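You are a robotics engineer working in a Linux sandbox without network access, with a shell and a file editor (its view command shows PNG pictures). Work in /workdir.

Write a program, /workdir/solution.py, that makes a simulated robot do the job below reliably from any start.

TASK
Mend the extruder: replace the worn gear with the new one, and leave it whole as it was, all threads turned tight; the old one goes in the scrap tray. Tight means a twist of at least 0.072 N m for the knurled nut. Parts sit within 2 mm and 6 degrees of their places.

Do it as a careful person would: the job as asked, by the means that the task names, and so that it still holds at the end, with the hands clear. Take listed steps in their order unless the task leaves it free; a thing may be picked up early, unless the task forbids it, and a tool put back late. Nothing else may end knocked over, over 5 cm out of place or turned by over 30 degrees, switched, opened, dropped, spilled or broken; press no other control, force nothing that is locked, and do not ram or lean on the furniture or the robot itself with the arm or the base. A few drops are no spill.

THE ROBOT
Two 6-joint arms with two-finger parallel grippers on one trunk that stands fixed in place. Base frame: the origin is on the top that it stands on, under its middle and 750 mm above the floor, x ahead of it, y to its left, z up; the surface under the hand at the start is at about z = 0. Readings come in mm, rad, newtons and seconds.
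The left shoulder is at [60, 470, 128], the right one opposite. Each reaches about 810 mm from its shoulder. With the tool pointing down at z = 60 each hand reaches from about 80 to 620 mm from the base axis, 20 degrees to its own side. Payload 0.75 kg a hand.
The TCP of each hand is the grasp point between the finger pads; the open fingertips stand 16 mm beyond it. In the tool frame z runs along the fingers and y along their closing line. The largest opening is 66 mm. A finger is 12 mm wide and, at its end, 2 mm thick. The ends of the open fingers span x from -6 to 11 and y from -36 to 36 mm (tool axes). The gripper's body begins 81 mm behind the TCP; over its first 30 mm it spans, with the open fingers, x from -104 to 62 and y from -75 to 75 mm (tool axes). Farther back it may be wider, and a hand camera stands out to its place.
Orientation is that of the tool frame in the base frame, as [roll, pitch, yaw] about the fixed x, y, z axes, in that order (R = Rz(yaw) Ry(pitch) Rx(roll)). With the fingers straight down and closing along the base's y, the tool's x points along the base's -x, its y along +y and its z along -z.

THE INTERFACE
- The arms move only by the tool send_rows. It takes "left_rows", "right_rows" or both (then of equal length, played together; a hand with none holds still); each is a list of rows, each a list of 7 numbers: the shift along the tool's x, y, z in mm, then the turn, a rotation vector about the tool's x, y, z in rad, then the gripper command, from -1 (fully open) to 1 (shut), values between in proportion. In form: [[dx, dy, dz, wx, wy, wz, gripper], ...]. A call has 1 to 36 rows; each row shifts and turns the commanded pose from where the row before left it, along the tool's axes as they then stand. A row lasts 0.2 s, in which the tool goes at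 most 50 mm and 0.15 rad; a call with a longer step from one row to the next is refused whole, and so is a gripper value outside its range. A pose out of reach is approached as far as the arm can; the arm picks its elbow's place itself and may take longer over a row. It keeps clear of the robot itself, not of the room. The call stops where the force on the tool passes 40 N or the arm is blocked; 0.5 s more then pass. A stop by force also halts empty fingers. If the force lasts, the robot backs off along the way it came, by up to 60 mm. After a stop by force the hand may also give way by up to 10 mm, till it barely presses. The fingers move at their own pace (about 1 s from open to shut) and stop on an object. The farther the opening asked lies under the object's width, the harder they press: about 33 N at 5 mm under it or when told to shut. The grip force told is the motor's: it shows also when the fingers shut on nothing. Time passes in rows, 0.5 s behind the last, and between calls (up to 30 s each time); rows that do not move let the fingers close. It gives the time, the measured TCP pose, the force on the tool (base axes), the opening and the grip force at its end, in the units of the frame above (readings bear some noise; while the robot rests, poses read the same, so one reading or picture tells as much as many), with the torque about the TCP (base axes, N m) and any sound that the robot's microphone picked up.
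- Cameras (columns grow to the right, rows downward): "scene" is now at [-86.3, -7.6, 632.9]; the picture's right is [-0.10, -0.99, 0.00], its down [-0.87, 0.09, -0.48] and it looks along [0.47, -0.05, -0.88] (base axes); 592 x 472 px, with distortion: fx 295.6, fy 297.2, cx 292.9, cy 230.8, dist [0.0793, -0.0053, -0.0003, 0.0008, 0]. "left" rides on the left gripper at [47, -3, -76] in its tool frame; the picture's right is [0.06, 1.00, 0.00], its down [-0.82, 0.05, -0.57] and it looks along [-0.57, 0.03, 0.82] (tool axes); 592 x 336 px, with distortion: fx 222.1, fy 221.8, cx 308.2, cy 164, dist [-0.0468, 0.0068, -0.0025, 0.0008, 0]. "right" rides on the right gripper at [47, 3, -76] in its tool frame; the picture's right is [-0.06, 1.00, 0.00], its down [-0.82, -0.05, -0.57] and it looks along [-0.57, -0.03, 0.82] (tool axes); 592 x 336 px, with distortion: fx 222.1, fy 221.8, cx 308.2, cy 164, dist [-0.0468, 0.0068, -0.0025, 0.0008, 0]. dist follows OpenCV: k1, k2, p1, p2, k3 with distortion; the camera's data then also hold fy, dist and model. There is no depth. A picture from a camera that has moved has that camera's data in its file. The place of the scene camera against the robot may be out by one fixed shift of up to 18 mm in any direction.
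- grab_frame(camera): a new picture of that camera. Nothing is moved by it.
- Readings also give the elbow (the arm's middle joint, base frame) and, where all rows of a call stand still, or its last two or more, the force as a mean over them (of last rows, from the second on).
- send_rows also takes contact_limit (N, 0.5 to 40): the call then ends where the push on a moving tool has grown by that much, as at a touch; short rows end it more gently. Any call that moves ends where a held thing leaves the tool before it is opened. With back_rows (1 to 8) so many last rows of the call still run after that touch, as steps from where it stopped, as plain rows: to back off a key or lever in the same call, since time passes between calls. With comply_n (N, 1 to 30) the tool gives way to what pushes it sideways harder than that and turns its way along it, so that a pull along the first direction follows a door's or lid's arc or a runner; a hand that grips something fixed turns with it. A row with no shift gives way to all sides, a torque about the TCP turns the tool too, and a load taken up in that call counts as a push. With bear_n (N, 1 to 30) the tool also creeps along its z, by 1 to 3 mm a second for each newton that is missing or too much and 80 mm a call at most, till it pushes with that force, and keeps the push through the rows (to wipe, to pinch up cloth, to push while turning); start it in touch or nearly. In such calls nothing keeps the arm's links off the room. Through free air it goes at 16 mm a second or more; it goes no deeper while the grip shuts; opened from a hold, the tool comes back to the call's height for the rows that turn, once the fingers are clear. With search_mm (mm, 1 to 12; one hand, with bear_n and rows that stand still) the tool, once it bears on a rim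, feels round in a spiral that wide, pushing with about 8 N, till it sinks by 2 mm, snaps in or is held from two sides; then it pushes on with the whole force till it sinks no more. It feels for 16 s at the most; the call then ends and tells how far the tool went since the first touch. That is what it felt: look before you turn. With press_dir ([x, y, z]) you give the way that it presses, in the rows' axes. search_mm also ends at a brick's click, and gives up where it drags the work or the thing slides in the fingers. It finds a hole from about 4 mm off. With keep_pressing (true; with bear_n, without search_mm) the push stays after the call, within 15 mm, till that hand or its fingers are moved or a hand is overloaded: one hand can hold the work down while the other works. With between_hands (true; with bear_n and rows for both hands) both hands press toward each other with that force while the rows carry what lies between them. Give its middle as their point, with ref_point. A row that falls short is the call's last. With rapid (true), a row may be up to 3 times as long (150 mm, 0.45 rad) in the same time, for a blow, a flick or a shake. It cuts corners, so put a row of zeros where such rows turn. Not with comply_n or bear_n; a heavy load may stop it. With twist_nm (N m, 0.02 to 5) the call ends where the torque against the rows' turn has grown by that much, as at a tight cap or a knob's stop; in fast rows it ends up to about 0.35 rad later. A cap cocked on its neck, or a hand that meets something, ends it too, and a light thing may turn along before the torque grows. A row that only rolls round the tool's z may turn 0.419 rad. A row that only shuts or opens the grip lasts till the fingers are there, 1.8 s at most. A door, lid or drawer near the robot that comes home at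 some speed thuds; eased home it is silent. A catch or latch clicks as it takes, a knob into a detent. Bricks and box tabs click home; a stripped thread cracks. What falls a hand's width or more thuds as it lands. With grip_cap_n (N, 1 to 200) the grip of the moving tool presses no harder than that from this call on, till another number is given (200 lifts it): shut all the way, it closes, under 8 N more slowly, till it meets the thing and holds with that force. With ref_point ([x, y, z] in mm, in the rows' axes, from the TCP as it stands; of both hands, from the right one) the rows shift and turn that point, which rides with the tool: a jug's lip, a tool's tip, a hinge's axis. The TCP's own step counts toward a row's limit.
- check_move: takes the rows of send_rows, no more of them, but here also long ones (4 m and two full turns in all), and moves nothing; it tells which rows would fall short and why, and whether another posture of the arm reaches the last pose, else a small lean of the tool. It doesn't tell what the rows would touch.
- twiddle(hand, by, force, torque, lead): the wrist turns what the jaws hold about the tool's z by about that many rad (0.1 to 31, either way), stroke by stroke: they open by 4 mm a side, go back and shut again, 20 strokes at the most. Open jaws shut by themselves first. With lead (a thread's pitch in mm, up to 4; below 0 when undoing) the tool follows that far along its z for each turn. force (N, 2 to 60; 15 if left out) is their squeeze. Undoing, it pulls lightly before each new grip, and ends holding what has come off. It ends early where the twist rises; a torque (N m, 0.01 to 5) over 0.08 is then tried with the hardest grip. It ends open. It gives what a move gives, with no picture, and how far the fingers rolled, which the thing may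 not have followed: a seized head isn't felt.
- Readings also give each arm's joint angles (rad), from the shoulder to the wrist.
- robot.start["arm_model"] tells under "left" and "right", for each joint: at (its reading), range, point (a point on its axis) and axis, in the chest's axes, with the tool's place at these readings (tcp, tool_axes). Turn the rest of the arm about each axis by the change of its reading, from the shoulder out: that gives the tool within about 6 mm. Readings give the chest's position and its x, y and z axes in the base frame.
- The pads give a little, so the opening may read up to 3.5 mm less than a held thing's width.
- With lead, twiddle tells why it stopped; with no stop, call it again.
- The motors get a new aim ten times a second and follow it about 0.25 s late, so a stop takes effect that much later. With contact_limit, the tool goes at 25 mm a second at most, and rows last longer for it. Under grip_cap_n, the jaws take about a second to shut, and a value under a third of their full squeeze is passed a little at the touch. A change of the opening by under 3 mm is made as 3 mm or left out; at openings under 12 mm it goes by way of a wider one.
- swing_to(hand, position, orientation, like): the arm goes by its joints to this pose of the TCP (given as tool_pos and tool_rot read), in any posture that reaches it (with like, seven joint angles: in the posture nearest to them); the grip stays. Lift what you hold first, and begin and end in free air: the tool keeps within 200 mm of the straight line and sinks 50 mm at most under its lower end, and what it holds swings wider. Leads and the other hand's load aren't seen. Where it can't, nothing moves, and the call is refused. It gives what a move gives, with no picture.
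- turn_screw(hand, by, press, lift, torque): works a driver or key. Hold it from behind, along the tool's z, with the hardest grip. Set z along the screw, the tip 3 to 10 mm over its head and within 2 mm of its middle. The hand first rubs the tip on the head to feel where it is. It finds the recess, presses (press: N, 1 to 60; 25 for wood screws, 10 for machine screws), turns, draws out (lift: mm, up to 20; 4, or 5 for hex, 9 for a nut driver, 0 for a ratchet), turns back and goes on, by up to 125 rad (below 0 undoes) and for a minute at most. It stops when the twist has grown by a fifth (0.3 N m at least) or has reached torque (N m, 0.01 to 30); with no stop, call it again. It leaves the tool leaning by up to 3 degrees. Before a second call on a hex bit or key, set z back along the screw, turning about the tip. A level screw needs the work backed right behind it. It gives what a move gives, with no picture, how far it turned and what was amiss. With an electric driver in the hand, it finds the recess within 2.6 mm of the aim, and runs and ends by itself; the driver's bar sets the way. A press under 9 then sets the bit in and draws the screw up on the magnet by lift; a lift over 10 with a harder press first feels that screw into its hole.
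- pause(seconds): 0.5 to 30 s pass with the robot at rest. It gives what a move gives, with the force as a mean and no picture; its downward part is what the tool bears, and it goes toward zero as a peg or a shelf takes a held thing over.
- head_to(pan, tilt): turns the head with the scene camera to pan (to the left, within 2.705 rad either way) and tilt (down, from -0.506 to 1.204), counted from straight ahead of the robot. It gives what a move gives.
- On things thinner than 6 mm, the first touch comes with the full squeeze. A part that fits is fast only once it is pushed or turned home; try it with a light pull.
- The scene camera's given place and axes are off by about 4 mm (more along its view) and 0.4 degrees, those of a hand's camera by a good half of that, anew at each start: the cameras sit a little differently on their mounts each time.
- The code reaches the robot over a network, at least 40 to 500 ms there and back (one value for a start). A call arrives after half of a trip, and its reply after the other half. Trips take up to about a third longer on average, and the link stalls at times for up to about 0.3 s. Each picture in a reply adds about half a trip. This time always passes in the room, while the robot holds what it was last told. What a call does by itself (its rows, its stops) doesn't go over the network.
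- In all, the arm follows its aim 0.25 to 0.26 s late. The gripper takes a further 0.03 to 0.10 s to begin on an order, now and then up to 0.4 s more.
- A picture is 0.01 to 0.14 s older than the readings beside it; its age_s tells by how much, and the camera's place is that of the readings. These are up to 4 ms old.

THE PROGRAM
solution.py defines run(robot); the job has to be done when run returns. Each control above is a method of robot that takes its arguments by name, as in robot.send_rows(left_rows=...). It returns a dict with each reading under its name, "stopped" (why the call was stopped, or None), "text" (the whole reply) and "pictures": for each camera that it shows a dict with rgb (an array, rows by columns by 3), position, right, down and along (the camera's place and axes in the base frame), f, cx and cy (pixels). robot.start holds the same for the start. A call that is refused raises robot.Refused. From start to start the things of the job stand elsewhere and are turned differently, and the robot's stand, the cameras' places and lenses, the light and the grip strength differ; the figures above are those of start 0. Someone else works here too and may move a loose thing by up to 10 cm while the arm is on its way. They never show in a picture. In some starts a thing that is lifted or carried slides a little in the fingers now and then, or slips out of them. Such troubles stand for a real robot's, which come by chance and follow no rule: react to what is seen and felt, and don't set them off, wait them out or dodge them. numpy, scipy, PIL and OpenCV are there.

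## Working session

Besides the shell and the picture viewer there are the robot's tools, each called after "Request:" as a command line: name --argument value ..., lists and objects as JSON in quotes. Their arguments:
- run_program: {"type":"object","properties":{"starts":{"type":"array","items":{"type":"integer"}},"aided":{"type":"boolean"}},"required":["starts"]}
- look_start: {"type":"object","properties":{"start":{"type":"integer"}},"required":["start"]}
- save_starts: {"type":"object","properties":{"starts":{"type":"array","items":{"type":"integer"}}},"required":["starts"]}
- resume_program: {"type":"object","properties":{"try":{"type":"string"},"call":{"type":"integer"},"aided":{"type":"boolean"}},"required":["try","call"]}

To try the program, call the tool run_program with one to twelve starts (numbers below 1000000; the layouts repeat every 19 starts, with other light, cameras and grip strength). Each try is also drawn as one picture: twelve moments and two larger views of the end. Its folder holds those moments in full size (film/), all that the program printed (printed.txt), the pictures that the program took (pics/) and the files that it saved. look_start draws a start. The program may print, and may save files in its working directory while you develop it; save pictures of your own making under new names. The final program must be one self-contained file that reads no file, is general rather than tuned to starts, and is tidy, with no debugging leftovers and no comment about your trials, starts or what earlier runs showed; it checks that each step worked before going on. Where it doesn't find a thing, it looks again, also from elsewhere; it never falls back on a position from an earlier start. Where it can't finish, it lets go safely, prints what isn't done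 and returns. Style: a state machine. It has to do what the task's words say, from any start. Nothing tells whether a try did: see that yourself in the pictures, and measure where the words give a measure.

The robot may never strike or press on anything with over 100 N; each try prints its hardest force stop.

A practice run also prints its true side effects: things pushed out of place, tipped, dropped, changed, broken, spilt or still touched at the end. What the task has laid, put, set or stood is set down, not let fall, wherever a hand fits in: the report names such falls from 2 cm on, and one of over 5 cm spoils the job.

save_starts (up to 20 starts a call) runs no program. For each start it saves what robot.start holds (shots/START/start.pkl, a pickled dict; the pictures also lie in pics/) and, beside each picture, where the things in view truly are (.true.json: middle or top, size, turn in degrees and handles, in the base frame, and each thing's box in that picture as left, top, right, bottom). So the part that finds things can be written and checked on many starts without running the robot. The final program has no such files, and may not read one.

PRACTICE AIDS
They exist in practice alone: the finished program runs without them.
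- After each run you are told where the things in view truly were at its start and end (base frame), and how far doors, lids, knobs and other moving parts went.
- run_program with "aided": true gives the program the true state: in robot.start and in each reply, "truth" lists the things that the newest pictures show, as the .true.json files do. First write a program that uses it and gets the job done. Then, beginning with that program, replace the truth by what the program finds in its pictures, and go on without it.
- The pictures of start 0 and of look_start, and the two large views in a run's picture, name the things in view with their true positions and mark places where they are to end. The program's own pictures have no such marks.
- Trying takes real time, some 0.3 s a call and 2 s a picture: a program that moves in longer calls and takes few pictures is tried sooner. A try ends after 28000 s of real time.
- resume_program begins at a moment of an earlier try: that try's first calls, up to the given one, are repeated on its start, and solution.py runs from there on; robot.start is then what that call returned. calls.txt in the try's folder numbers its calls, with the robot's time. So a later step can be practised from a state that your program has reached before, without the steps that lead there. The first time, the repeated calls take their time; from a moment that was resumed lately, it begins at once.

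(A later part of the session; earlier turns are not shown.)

```bash
cd /workdir; cat runs/035_start19/say.txt | cut -c1-230
```

```text
[525 759s]  find v0 0.85 at [ 171.01 -235.91   -0.81] -98.8 moved [0.06 0.22 0.03]
[529 763s]  settle 4 [0.27 0.28 0.22] [ 0.1   0.04 -0.07]
[530 765s]  shut 16.3
[530 765s] grip q6 1.837 lag -20.9 M 0.08 F [1.3 2.7 1.1] 16.3 24.5 [ 183.86 -253.26  100.36] [([167.0, -233.0, 46.0], -99.0, 0), ([180.0, -250.0, 89.0], -94.0, 0)]
[531 767s] undo q6 -2.149 lag -33.7 M -0.05 F [1.9 1.4 3.8] 16.1 24.6 [ 183.9 -253.4  100.6] [([167.0, -233.0, 46.0], -99.0, 0), ([180.0, -250.0, 89.0], 135.0, 0)]
[532 771s] free q6 0.822 lag -6.2 M 0.02 F [1.7 0.7 0.1] 16.1 25.3 [ 183.83 -254.24  100.29] [([167.0, -233.0, 46.0], -100.0, 0), ([180.0, -251.0, 89.0], -35.0, 0)]
[533 773s] undo q6 -2.150 lag -32.4 M -0.02 F [1.3 0.4 4.4] 16.1 24.6 [ 183.94 -254.35  100.59] [([167.0, -233.0, 46.0], -100.0, 0), ([180.0, -251.0, 89.0], 135.0, 0)]
[534 778s] free q6 0.831 lag -14.4 M 0.05 F [0.7 0.2 2.1] 16.1 24.5 [ 184.03 -254.52  100.23] [([168.0, -233.0, 46.0], -101.0, 0), ([180.0, -251.0, 89.0], -35.0, 0)]
[538 783s]  find v1 0.93 at [ 170.21 -236.9    -1.31] -99.9 moved [ 0.08 -1.15 -0.47]
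[540 785s]  settle 2 [ 0.02 -0.33 -0.11] [-0.11 -0.02 -0.11]
[541 786s]  shut 16.3
[541 786s] grip q6 -2.034 lag -27.8 M 0.02 F [1.5 4.5 0.2] 16.3 24.2 [ 183.59 -254.49   99.98] [([168.0, -233.0, 46.0], -101.0, 0), ([180.0, -251.0, 89.0], -35.0, 0)]
[542 789s] STOPPED stopped in row 6 (right hand): the torque grew by the amount asked; the commanded pose is now the measured one
[543 791s] fast STOP q6 0.007 lag 0.0 M -0.08 F [-0.8 -0.3 -0.4] 16.3 24.2 [ 184.4  -254.77   99.93] [([168.0, -234.0, 46.0], -102.0, 0), ([180.0, -252.0, 89.0], -152.0, 0)]
[546 795s]  shut 16.3
[547 796s] STOPPED stopped in row 3 (right hand): the torque grew by the amount asked; the commanded pose is now the measured one
[548 798s] tw0.06 STOP q6 -0.417 lag 0.0 M -0.07 F [2.1 0.3 1. ] 16.3 24.2 [ 184.19 -254.69   99.91] [([168.0, -234.0, 46.0], -102.0, 0), ([180.0, -252.0, 89.0], -157.0, 0)]
[551 802s]  shut 16.3
[552 804s] STOPPED stopped in row 4 (right hand): the torque grew by the amount asked; the commanded pose is now the measured one
[553 806s] tw0.08 STOP q6 -0.756 lag 0.0 M -0.06 F [0.3 1.5 0.7] 16.3 25.4 [ 184.2  -254.97   99.83] [([168.0, -234.0, 46.0], -101.0, 0), ([180.0, -252.0, 89.0], -166.0, 0)]
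[556 809s]  shut 16.6
[557 811s] STOPPED stopped in row 4 (right hand): the torque grew by the amount asked; the commanded pose is now the measured one
[558 813s] tw0.1 STOP q6 -1.132 lag 0.0 M 0.00 F [-0.8 -0.9 -0.2] 16.6 25.0 [ 184.12 -255.15   99.95] [([168.0, -234.0, 46.0], -101.0, 0), ([180.0, -252.0, 89.0], -172.0, 0)]
[561 816s]  shut 16.3
[562 819s] STOPPED stopped in row 6 (right hand): the torque grew by the amount asked; the commanded pose is now the measured one
[563 821s] tw0.12 STOP q6 -1.402 lag 0.0 M -0.04 F [0.9 0.4 1.1] 16.3 23.4 [ 184.12 -255.02   99.87] [([169.0, -234.0, 46.0], -101.0, 0), ([181.0, -252.0, 89.0], -174.0, 0)]
[566 824s]  shut 16.6
[567 828s] tw0.14 q6 -1.424 lag 22.0 M 0.16 F [ 1.8  0.3 -0.4] 16.1 21.4 [ 183.83 -255.     99.87] [([169.0, -234.0, 46.0], -102.0, 0), ([181.0, -253.0, 89.0], -176.0, 0)]
[568 831s] pause q6 -1.422 lag 20.0 M 0.07 F [ 0.5 -0.2  0.2] 16.1 22.2 [ 183.83 -255.     99.97] [([169.0, -234.0, 46.0], -102.0, 0), ([181.0, -253.0, 89.0], -176.0, 0)]
[569 834s] pause q6 -1.423 lag 20.6 M 0.05 F [0.2 0.3 0.1] 16.1 22.1 [ 183.82 -255.04   99.94] [([169.0, -234.0, 46.0], -102.0, 0), ([181.0, -253.0, 89.0], -176.0, 0)]
[570 836s] pause q6 -1.423 lag 20.6 M 0.04 F [-0.2 -0.7 -0.5] 16.1 22.9 [ 183.82 -255.04   99.94] [([169.0, -234.0, 46.0], -102.0, 0), ([181.0, -253.0, 89.0], -176.0, 0)]
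[571 838s] still q6 -1.421 lag 18.9 M 0.06 F [-0.5 -0.8  0. ] 16.1 22.5 [ 183.84 -255.04   99.94] [([169.0, -234.0, 46.0], -102.0, 0), ([181.0, -253.0, 89.0], -176.0, 0)]
[572 840s] still q6 -1.421 lag 18.6 M 0.07 F [ 0.1  0.5 -0.6] 16.1 22.0 [ 183.83 -254.93   99.94] [([169.0, -234.0, 46.0], -102.0, 0), ([181.0, -253.0, 89.0], -176.0, 0)]
[573 841s] still q6 -1.421 lag 18.6 M 0.02 F [-0.1 -0.9 -0.4] 16.1 22.0 [ 183.83 -254.93   99.94] [([169.0, -234.0, 46.0], -102.0, 0), ([181.0, -253.0, 89.0], -176.0, 0)]
[576 845s]  shut 16.8
[577 846s] STOPPED stopped in row 3 (right hand): the torque grew by the amount asked; the commanded pose is now the measured one
[578 848s] soft tw0.02 STOP q6 -1.861 lag 0.0 M -0.08 F [0.7 0.5 1. ] 16.8 9.9 [ 183.85 -255.41   99.77] [([169.0, -234.0, 46.0], -102.0, 0), ([181.0, -253.0, 89.0], -176.0, 0)]
[581 852s]  shut 16.8
[582 854s] STOPPED stopped in row 5 (right hand): the torque grew by the amount asked; the commanded pose is now the measured one
[583 856s] soft tw0.03 STOP q6 -2.182 lag 0.0 M -0.11 F [ 0.   0.  -0.6] 16.8 10.1 [ 183.39 -255.99   99.59] [([169.0, -234.0, 46.0], -102.0, 0), ([181.0, -253.0, 89.0], -176.0, 0)]
[586 860s]  shut 16.8
[587 861s] STOPPED stopped in row 4 (right hand): the torque grew by the amount asked; the commanded pose is now the measured one
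[588 863s] soft tw0.04 STOP q6 -2.556 lag 0.0 M -0.05 F [-0.1 -0.7  0.4] 16.8 10.2 [ 184.18 -255.96   99.72] [([169.0, -234.0, 46.0], -102.0, 0), ([181.0, -253.0, 89.0], -176.0, 0)]
[591 867s]  shut 16.8
[592 869s] STOPPED stopped in row 5 (right hand): the torque grew by the amount asked; the commanded pose is now the measured one
[593 871s] soft tw0.06 STOP q6 -2.883 lag 0.0 M -0.03 F [-0.8 -1.5 -0.8] 16.8 10.1 [ 184.01 -256.36   99.73] [([169.0, -234.0, 46.0], -102.0, 0), ([181.0, -253.0, 89.0], -177.0, 0)]
[594 874s] pause q6 -2.885 lag 1.9 M -0.03 F [ 0.3 -0.2  0.2] 16.8 9.9 [ 184.01 -256.36   99.73] [([169.0, -234.0, 46.0], -102.0, 0), ([181.0, -253.0, 89.0], -177.0, 0)]
[595 876s] pause q6 -2.883 lag -0.5 M -0.01 F [ 0.8 -0.3  0.6] 16.8 10.1 [ 184.02 -256.32   99.76] [([169.0, -234.0, 46.0], -102.0, 0), ([181.0, -253.0, 89.0], -177.0, 0)]
[596 879s] pause q6 -2.883 lag 0.1 M -0.02 F [ 0.4 -1.1 -0.7] 16.8 9.3 [ 184.03 -256.34   99.73] [([169.0, -234.0, 46.0], -102.0, 0), ([181.0, -253.0, 89.0], -177.0, 0)]
[598 881s] open q6 -2.698 lag 14.5 M 0.01 F [ 0.6 -0.3  0. ] 23.7 0.0 [ 183.82 -256.23   99.74] [([169.0, -234.0, 46.0], -102.0, 0), ([181.0, -253.0, 89.0], -177.0, 0)]
[599 884s] pause q6 -2.695 lag 11.9 M 0.05 F [ 0.9 -0.8 -0.7] 23.7 0.0 [ 184.13 -256.42   99.85] [([169.0, -234.0, 46.0], -102.0, 0), ([181.0, -253.0, 89.0], -177.0, 0)]
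[600 886s] pause q6 -2.695 lag 11.9 M 0.03 F [-0.1  0.9  0.8] 23.7 0.0 [ 184.13 -256.42   99.85] [([169.0, -234.0, 46.0], -102.0, 0), ([181.0, -253.0, 89.0], -177.0, 0)]
[601 889s] pause q6 -2.695 lag 11.9 M 0.02 F [ 0.8  0.4 -0.3] 23.7 0.2 [ 184.14 -256.42   99.95] [([169.0, -234.0, 46.0], -102.0, 0), ([181.0, -253.0, 89.0], -177.0, 0)]
```

```bash
cd /workdir; wc -l src/*.py dev/wrap.py; cat dev/build.sh
```

```text
   85 src/a_head.py
  119 src/b_shapes.py
  208 src/c_view.py
  369 src/d_arm.py
  492 src/e_job.py
   74 dev/wrap.py
 1347 total
cd /workdir/src; cat [a-z]_*.py > ../dev/job.py
```

```bash
cd /workdir; cat src/a_head.py src/b_shapes.py
```

```text
"""Mends the extruder: the worn gear is swapped for the new one and goes in the scrap tray.

The job is a state machine (class Job). Each state looks, acts, checks the outcome and names
the next state. Things are found by fitting small solid models to the edges in a picture.
Lengths are in mm, angles in rad, and a pose is a 4 x 4 matrix in the base frame.
"""
import cv2
import numpy as np
from scipy.optimize import least_squares
from scipy.spatial.transform import Rotation


class Trouble(Exception):
    """A step did not work out; the state that it belongs to may be tried again."""


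class Slipped(Trouble):
    """The part has left the fingers."""


# ---------------------------------------------------------------- poses

def turn(vector):
    return Rotation.from_rotvec(vector).as_matrix()


def rotvec(R):
    return Rotation.from_matrix(R).as_rotvec()


def pose(R=np.eye(3), p=(0, 0, 0)):
    T = np.eye(4)
    T[:3, :3], T[:3, 3] = R, p
    return T


def upright(p, yaw=0.0):
    return pose(turn([0, 0, yaw]), p)


def shift(x=0.0, y=0.0, z=0.0):
    return pose(p=(x, y, z))


def inv(T):
    return pose(T[:3, :3].T, -T[:3, :3].T @ T[:3, 3])


def app(T, points):
    return np.asarray(points) @ T[:3, :3].T + T[:3, 3]


def yaw_of(T):
    return np.arctan2(-T[0, 1], T[1, 1])


def wrap(angle):
    return (angle + np.pi) % (2 * np.pi) - np.pi


def unit(vectors):
    return vectors / np.maximum(np.linalg.norm(vectors, axis=-1, keepdims=True), 1e-9)


def apart(a, b):
    """Distance of two points on the bench."""
    return float(np.hypot(a[0] - b[0], a[1] - b[1]))


def nudged(T, x, centre):
    """T turned by x[:3] about its own point centre, and shifted by x[3:] along its own axes."""
    R = turn(x[:3])
    return T @ pose(R, x[3:] + centre - R @ centre)


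def robust_fit(residuals, x, weights, spread, reach):
    """Gauss-Newton steps on six pose numbers; spread is their prior, reach the search range in px."""
    for _ in range(3):
        r = residuals(x)
        J = np.array([(residuals(x + d) - r) / d.sum() for d in np.diag([1e-4] * 3 + [1e-2] * 3)]).T
        w = weights / (1 + (5 * r / reach) ** 2) / (reach / 3) ** 2
        x = x - np.linalg.solve(J.T @ (w[:, None] * J) + np.diag(spread ** -2.0), J.T @ (w * r) + x / spread ** 2)
    return x


# ---------------------------------------------------------------- shapes

class Solid:
    """An upright convex prism or cylinder. Paint 'any' hides things, but gives no edges itself."""

    def __init__(self, paint, z0, z1, outline=None, disc=None, wall=None, weight=1.0):
        self.paint, self.wall, self.weight = paint, wall or paint, weight
        self.z0, self.z1, self.disc = z0, z1, disc
        if disc is not None:
            a = np.arange(20) * np.pi / 10
            outline = np.array(disc[:2]) + 1.006 * disc[2] * np.c_[np.cos(a), np.sin(a)]
        self.outline = np.array(outline, float)
        along = unit(np.roll(self.outline, -1, 0) - self.outline)
        out = np.c_[along[:, 1], -along[:, 0]]
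        walls = np.c_[out, np.zeros(len(out)), -(out * self.outline).sum(1)]
        self.planes = np.vstack([walls, [0, 0, 1, -z1], [0, 0, -1, z0]])
        self.corners = np.vstack([np.c_[self.outline, np.full(len(out), z)] for z in (z0, z1)])

    def edges(self, eye):
        """Points on the edges as seen from eye, and the edges' directions there."""
        points, directions, lines = [], [], []
        if self.disc is None:
            uprights = self.outline
            for a, b in zip(self.outline, np.roll(self.outline, -1, 0)):
                lines += [(np.r_[a, z], np.r_[b, z]) for z in (self.z0, self.z1)]
        else:
            middle, radius = np.array(self.disc[:2], float), self.disc[2]
            a = np.linspace(0, 2 * np.pi, int(10 + 3 * radius), endpoint=False)
            for z in (self.z0, self.z1):
                points.append(np.c_[middle + radius * np.c_[np.cos(a), np.sin(a)], z + 0 * a])
                directions.append(np.c_[-np.sin(a), np.cos(a), 0 * a])
            d = eye[:2] - middle
            a = np.arctan2(d[1], d[0]) + np.array([1, -1]) * np.arccos(radius / max(np.hypot(*d), radius))
            uprights = middle + radius * np.c_[np.cos(a), np.sin(a)]
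        lines += [(np.r_[u, self.z0], np.r_[u, self.z1]) for u in uprights]
        for a, b in lines:
            n = max(1, int(np.linalg.norm(b - a) / 2.2))
            points.append(np.linspace(a, b, n + 2)[1:-1])
            directions.append(np.tile(unit(b - a), (n, 1)))
        return np.vstack(points), np.vstack(directions)


def box(x0, x1, y0, y1, cut=0.0):
    if not cut:
        return [[x0, y0], [x1, y0], [x1, y1], [x0, y1]]
    return [[x0 + cut, y0], [x1 - cut, y0], [x1, y0 + cut], [x1, y1 - cut],
            [x1 - cut, y1], [x0 + cut, y1], [x0, y1 - cut], [x0, y0 + cut]]


def square(half, cut):
    return box(-half, half, -half, half, cut)


# The extruder's frame stands on the bench under the shaft, x along the foot's long side.
STUDS = (np.array([15.5, 15.5]), np.array([-15.5, -15.5]))
STUD_TIP = 91.0
SHAFT_TIP = 81.0
GEAR_SEAT = 54.0
COVER_SEAT = 73.2
NUT_SEAT = 82.2
THREAD_LENGTH = 4.5
THREAD_PITCH = 0.8
TRAY_FLOOR = 4.0


def spot_on(paint, z, x, y, radius):
    return Solid(paint, z - 0.1, z + 0.05, disc=(x, y, radius))


def nut_shape(x=0.0, y=0.0, z=0.0):
    return [Solid('dark', z, z + 14.3, disc=(x, y, 8.5)), spot_on('ring', z + 14.3, x, y, 4.4)]


def new_gear_shape(x=0.0, y=0.0, z=0.0):
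    return [Solid('brass', z + 0.5, z + 18, disc=(x, y, 8.87), wall='sheen'), spot_on('hole', z + 18, x, y, 2.7)]


def worn_gear_shape(x=0.0, y=0.0, z=0.0):
    return [Solid('grey', z + 0.5, z + 18, disc=(x, y, 8.87))]


def cover_shape(x=0.0, y=0.0, z=0.0):
    plate = Solid('red', z + 0.3, z + 8.8, np.array(square(20.8, 2)) + [x, y])
    return [plate] + [spot_on('hole', z + 8.8, x + u, y + v, 2.7) for u, v in ((0, 0), *STUDS)]


def body_shape():
    """The extruder without the parts that come off."""
    solids = [Solid('steel', 0, 10.3, box(-45, 45, -35, 35), wall='shade', weight=0.5),
              Solid('steel', 10.3, 18, square(26, 1.5), weight=0),
              Solid('steel', 18, 50.5, square(21, 4), weight=0),
              Solid('red', 50.5, 53.3, square(20.9, 1.8)),
              Solid('red', 55.8, 61.5, box(-43.2, -5.8, 22, 28.1), weight=0.5),
              Solid('bright', 56, 61, disc=(-3, 17, 6.45), weight=0.5),
              Solid('any', 53.3, 62, box(-33, -15, 3, 13), weight=0),
              Solid('any', 53.3, SHAFT_TIP, disc=(0, 0, 3.2), weight=0)]
    for x, y in STUDS:
        solids += [Solid('red', 53.3, COVER_SEAT, disc=(x, y, 4.05)),
                   Solid('bright', COVER_SEAT, STUD_TIP - 1, disc=(x, y, 2.5), weight=0.5)]
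    return solids


SCRAP_SHAPE = [Solid('red', 0, 20, box(-50, 50, -45, 45, 3))]


def first_hits(solids, eye, rays):
    """For the rays eye + t * ray: the face met first (2k: top of solid k, 2k + 1: its wall, -1: none), and t."""
    face, depth = np.full(len(rays), -1), np.full(len(rays), np.inf)
    for k, solid in enumerate(solids):
        slope = rays @ solid.planes[:, :3].T
        slope[np.abs(slope) < 1e-9] = 1e-9
        t = -(solid.planes[:, :3] @ eye + solid.planes[:, 3]) / slope
        entries = np.where(slope < 0, t, 0)
        enter, leave = entries.max(1), np.where(slope > 0, t, np.inf).min(1)
        hit = (enter < leave) & (enter < depth)
        face[hit], depth[hit] = 2 * k + (entries[hit, -2] < enter[hit]), enter[hit]
    return face, depth
```

```bash
cd /workdir; cat src/c_view.py
```

```text
# ---------------------------------------------------------------- pictures

# The open part of the bench lies between its front edge, the row of equipment and the arms' feet.
BENCH_FRONT, BACK_ROW, BENCH_SIDE = -60, 300, 370

# The direction in RGB along which a paint stands out; where two meet, the later one counts.
TINTS = {paint: unit(np.array(tint, float)) for paint, tint in (
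    ('grey', (-1, -1, -1)), ('dark', (-1, -1, -1)), ('ring', (2, 1, -1)), ('brass', (8, 3, -10)), ('red', (2, -1, -1)))}

# How far a fit may stray from its guess: turns about x, y, z, then shifts.
FREE = np.array([0.1, 0.1, 1, 50, 50, 50])
LEVEL = np.array([0.004, 0.004, 1, 50, 50, 0.6])
STANDING = np.array([0.003, 0.003, 1, 50, 50, 2.0])


def ramp(values, low, high):
    return np.clip((values - low) / (high - low), 0, 1).astype(np.float32)


def bench_grid(step, z=0.0):
    """Points all over the open part of the bench."""
    x, y = np.mgrid[BENCH_FRONT:BACK_ROW:step, -BENCH_SIDE:BENCH_SIDE:step]
    return np.stack([x, y, z + 0 * x], -1).astype(float)


class View:
    """A picture and the pose of its camera; balance is the gain on each colour that makes the bench grey."""

    def __init__(self, picture, camera, balance=None):
        self.picture, self.camera = picture, camera
        self.size = np.array(picture['rgb'].shape[1::-1])
        self.hidden = np.zeros(picture['rgb'].shape[:2], np.uint8)
        self.balance = self.bench_balance() if balance is None else balance
        self.rgb = np.float32(picture['rgb'] * self.balance)
        r, g, b = self.rgb.transpose(2, 0, 1)
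        light = self.rgb.max(2) / np.percentile(self.rgb.max(2), 75)
        red = ramp((r - np.maximum(g, b)) / (r + 25), 0.2, 0.35)
        dark = ramp(light, 0.7, 0.5) * (1 - red)
        brass = ramp((g - b) / (g + 25), 0.1, 0.22) * ramp(r / (g + 1), 0.88, 0.97) * ramp(light, 0.35, 0.5) * (1 - red)
        green = ramp((g - np.maximum(r, b)) / (g + 25), 0.08, 0.16)
        self.like = {'red': red, 'dark': dark, 'grey': dark, 'brass': brass, 'ring': brass, 'green': green}

    def bench_balance(self):
        colours = self.sample(self.picture['rgb'], self.project(bench_grid(10))).reshape(-1, 3)
        value = colours.max(1)
        pale = colours[(value > 70) & (colours.min(1) > 0.6 * value)]
        bench = np.median(pale, 0) if len(pale) > 50 else np.ones(3)
        return bench[1] / bench

    def project(self, points, T=np.eye(4)):
        """Pixels of points that are given in the frame T."""
        pic, P = self.picture, app(inv(self.camera) @ T, points)
        x, y = (np.clip(P[..., k] / np.maximum(P[..., 2], 1), -2.5, 2.5) for k in (0, 1))
        k1, k2, p1, p2, k3 = pic['dist']
        r = x * x + y * y
        gain = 1 + r * (k1 + r * (k2 + r * k3))
        return np.stack([pic['f'] * (x * gain + 2 * p1 * x * y + p2 * (r + 2 * x * x)) + pic['cx'],
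                         pic['fy'] * (y * gain + p1 * (r + 2 * y * y) + 2 * p2 * x * y) + pic['cy']], -1)

    def point_at(self, pixel, z):
        """The point at height z that shows at this pixel."""
        pic = self.picture
        K = np.array([[pic['f'], 0, pic['cx']], [0, pic['fy'], pic['cy']], [0, 0, 1]])
        flat = cv2.undistortPoints(np.array([[pixel]], float), K, np.array(pic['dist'], float)).ravel()
        ray = self.camera[:3, :3] @ np.r_[flat, 1]
        return self.camera[:3, 3] + ray * (z - self.camera[2, 3]) / ray[2]

    def sample(self, image, pixels):
        pixels = pixels.astype(np.float32)
        return cv2.remap(image, pixels[..., 0], pixels[..., 1], cv2.INTER_LINEAR)

    def fill(self, image, points, T, value):
        hull = cv2.convexHull(np.int32(self.project(points, T) * 8))
        cv2.fillConvexPoly(image, hull, value, cv2.LINE_8, 3)

    def hide(self, points, T):
        """Leaves out of all fits what lies behind the hull of these points."""
        self.fill(self.hidden, points, T, 1)

    def patches(self, paint, z, smallest, largest):
        """Middles of the patches of a paint at height z over the open bench, the largest first; areas in mm^2."""
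        grid = bench_grid(2, z)
        seen = self.sample(self.like[paint] * (1 - self.hidden), self.project(grid))
        seen = cv2.morphologyEx(np.uint8(seen > 0.35), cv2.MORPH_CLOSE, np.ones((3, 3), np.uint8))
        count, labels, stats, _ = cv2.connectedComponentsWithStats(seen)
        areas = 4 * stats[:, cv2.CC_STAT_AREA]
        return [grid[labels == k].mean(0) * [1, 1, 0] for k in sorted(range(1, count), key=lambda k: -areas[k])
                if smallest < areas[k] < largest]

    def free_room(self):
        """Points on the bench, how far the bare bench or tray floor runs on round each, and which are on the tray."""
        grid = bench_grid(2)
        pixels = self.project(grid)
        shade = np.log(cv2.GaussianBlur(self.sample(self.rgb, pixels), (0, 0), 1) + 20)
        rough = np.hypot(*np.gradient(shade, axis=(0, 1))).max(2)
        other = self.like['red'] + self.like['brass'] + self.hidden
        bare = (rough < 0.045) & (self.sample(other, pixels) < 0.5) & (shade.max(2) > np.median(shade.max(2)) - 0.6)
        room = 2 * cv2.distanceTransform(np.pad(np.uint8(bare), 1), cv2.DIST_L2, 5)[1:-1, 1:-1]
        return grid, room, self.sample(self.like['green'], pixels) > 0.5

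    def borders(self, solids, T):
        """The model's visible borders between two paints: points, pixels, normals, tints and weights."""
        eye = app(inv(T), self.camera[:3, 3])
        edges = [solid.edges(eye) for solid in solids]
        owner = np.concatenate([[k] * len(points) for k, (points, _) in enumerate(edges)])
        P, along = (np.vstack(column) for column in zip(*edges))
        rays, pixels = P - eye, self.project(P, T)
        distance, across = np.linalg.norm(rays, axis=1), np.cross(along, rays)
        weights = np.array([solid.weight for solid in solids])[owner]
        column, row = np.clip(pixels, 0, self.size - 1).astype(int).T
        keep = ((pixels > 4) & (pixels < self.size - 5)).all(1) & (self.hidden[row, column] == 0)
        keep &= (weights > 0) & (np.linalg.norm(across, axis=1) > 0.15 * distance)
        P, along, rays, pixels, distance, across, weights, owner = (
            a[keep] for a in (P, along, rays, pixels, distance, unit(across), weights, owner))
        paints = np.array([paint for solid in solids for paint in (solid.paint, solid.wall)] + ['ground'])
        keep, own, sides = np.ones(len(P), bool), np.zeros(len(P), bool), []
        for sign in (1, -1):
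            near, t = first_hits(solids, eye, rays + sign * 0.15 * across)
            far, _ = first_hits(solids, eye, rays + sign * across * (1.5 * distance / self.picture['f'])[:, None])
            keep &= ((t - 1) * distance > -1) & ((paints[near] == paints[far]) | (paints[near] == 'shade'))
            own |= near // 2 == owner
            sides.append(paints[near])
        sides = np.array(sides)
        keep &= own & (sides[0] != sides[1]) & (sides != 'any').all(0) & ~np.isin(sides, ['shade', 'ground']).all(0)
        tints = np.zeros((len(P), 3))
        for paint, tint in TINTS.items():
            tints[sides[0] == paint], tints[sides[1] == paint] = tint, -tint
        normals = unit(self.project(P + 0.1 * along, T) - pixels)[:, ::-1] * [1, -1]
        normals *= np.sign(((self.project(P + 0.1 * across, T) - pixels) * normals).sum(1))[:, None]
        return P[keep], pixels[keep], normals[keep], tints[keep], weights[keep]

    def edges_near(self, pixels, normals, tints, reach):
        """The best edge along each normal within reach px, and its strength from 0 to 1."""
        s = np.arange(-reach - 1, reach + 1.01, 0.5)
        profile = 0
        for aside in (-0.8, 0, 0.8):
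            at = (pixels + aside * normals[:, ::-1] * [-1, 1])[:, None] + s[:, None] * normals[:, None]
            at = at.astype(np.float32)
            profile += cv2.remap(self.rgb, at[..., 0], at[..., 1], cv2.INTER_CUBIC, borderMode=cv2.BORDER_REPLICATE) / 3
        change = profile[:, 2:] - profile[:, :-2]
        slope = np.where(tints.any(1)[:, None], (change * tints[:, None]).sum(2), np.linalg.norm(change, axis=2))
        before, here, after, s = slope[:, :-2], slope[:, 1:-1], slope[:, 2:], s[2:-2]
        peak = (here >= after) & (here > before) & (here > 4)
        merit = peak * np.sqrt(np.clip(here, 0, 80)) * np.exp(-0.5 * (s / (0.8 * reach)) ** 2)
        best, found = (np.arange(len(pixels)), merit.argmax(1)), merit.max(1) > 0
        bend = np.minimum(before[best] - 2 * here[best] + after[best], -1e-6)
        offset = np.where(found, s[best[1]] + 0.25 * (before[best] - after[best]) / bend, 0)
        return pixels + offset[:, None] * normals, found * np.sqrt(np.clip(here[best] / 25, 0, 1))

    def fit(self, solids, guess, spread, reaches=(6, 4, 3, 2, 2)):
        """The pose near guess at which the model lies on the picture's edges, and the share of it that does."""
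        centre, x, T = np.array([0, 0, max(solid.z1 for solid in solids) - 10]), np.zeros(6), guess
        for reach in reaches:
            P, pixels, normals, tints, weights = self.borders(solids, T)
            if len(P) < 12:
                return guess, 0.0
            seen, strength = self.edges_near(pixels, normals, tints, reach)

            def residuals(x):
                return ((self.project(P, nudged(guess, x, centre)) - seen) * normals).sum(1)

            x = robust_fit(residuals, x, strength * weights, spread, reach)
            T = nudged(guess, x, centre)
        return T, float(weights[(strength > 0) & (np.abs(residuals(x)) < 0.8)].sum() / weights.sum())

    def match(self, solids, guess, radius, count=1):
        """The places within radius of guess where the model's colours show best: (merit, pose) each."""
        paints = sorted({solid.paint for solid in solids} & set(self.like))
        labels = np.zeros(self.rgb.shape[:2], np.uint8)
        for solid in sorted(solids, key=lambda solid: solid.z1):
            self.fill(labels, solid.corners, guess, paints.index(solid.paint) + 1 if solid.paint in paints else 0)
        if not labels.any():
            return []
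        top = app(guess, [0, 0, max(solid.z1 for solid in solids if solid.paint in paints)])
        scale = self.picture['f'] / np.linalg.norm(top - self.camera[:3, 3])
        reach, rim = int(radius * scale) + 2, np.ones((2 * int(4 * scale) + 3,) * 2, np.uint8)
        x, y, w, h = cv2.boundingRect(cv2.dilate(labels, rim))
        merit, total = np.zeros((2 * reach + 1,) * 2, np.float32), 0
        for k, paint in enumerate(paints):
            inside = np.uint8(labels[y:y + h, x:x + w] == k + 1)
            around = cv2.dilate(inside, rim) - inside
            if inside.any() and around.any():
                stencil = np.float32(inside / inside.sum() - around / around.sum())
                seen = np.pad(self.like[paint] * (1 - self.hidden), reach)[y:y + h + 2 * reach, x:x + w + 2 * reach]
                weight = np.sqrt(inside.sum()) * (0.5 if paint == 'dark' else 1)
                merit += weight * cv2.matchTemplate(seen, stencil, cv2.TM_CCORR)
                total += weight
        places = []
        for _ in range(count):
            _, best, _, at = cv2.minMaxLoc(merit / max(total, 1))
            there = self.point_at(self.project(top) + at - reach, top[2])
            places.append((best, pose(p=there - top) @ guess))
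            cv2.circle(merit, at, len(rim), 0, -1)
        return places

    def find(self, solids, guesses, radius, spread, tries=4):
        """The best fit of the model within radius of any of the guesses: pose and share."""
        count = -(-tries // len(guesses)) if radius > 25 else 1
        places = sorted((place for guess in guesses for place in self.match(solids, guess, radius, count)),
                        key=lambda place: -place[0])
        best = guesses[0], 0.0
        for merit, T in places[:tries]:
            if merit > 0.2:
                for _, closer in self.match(solids, T, 8):
                    best = max(best, self.fit(solids, closer, spread), key=lambda fit: fit[1])
        return best
```

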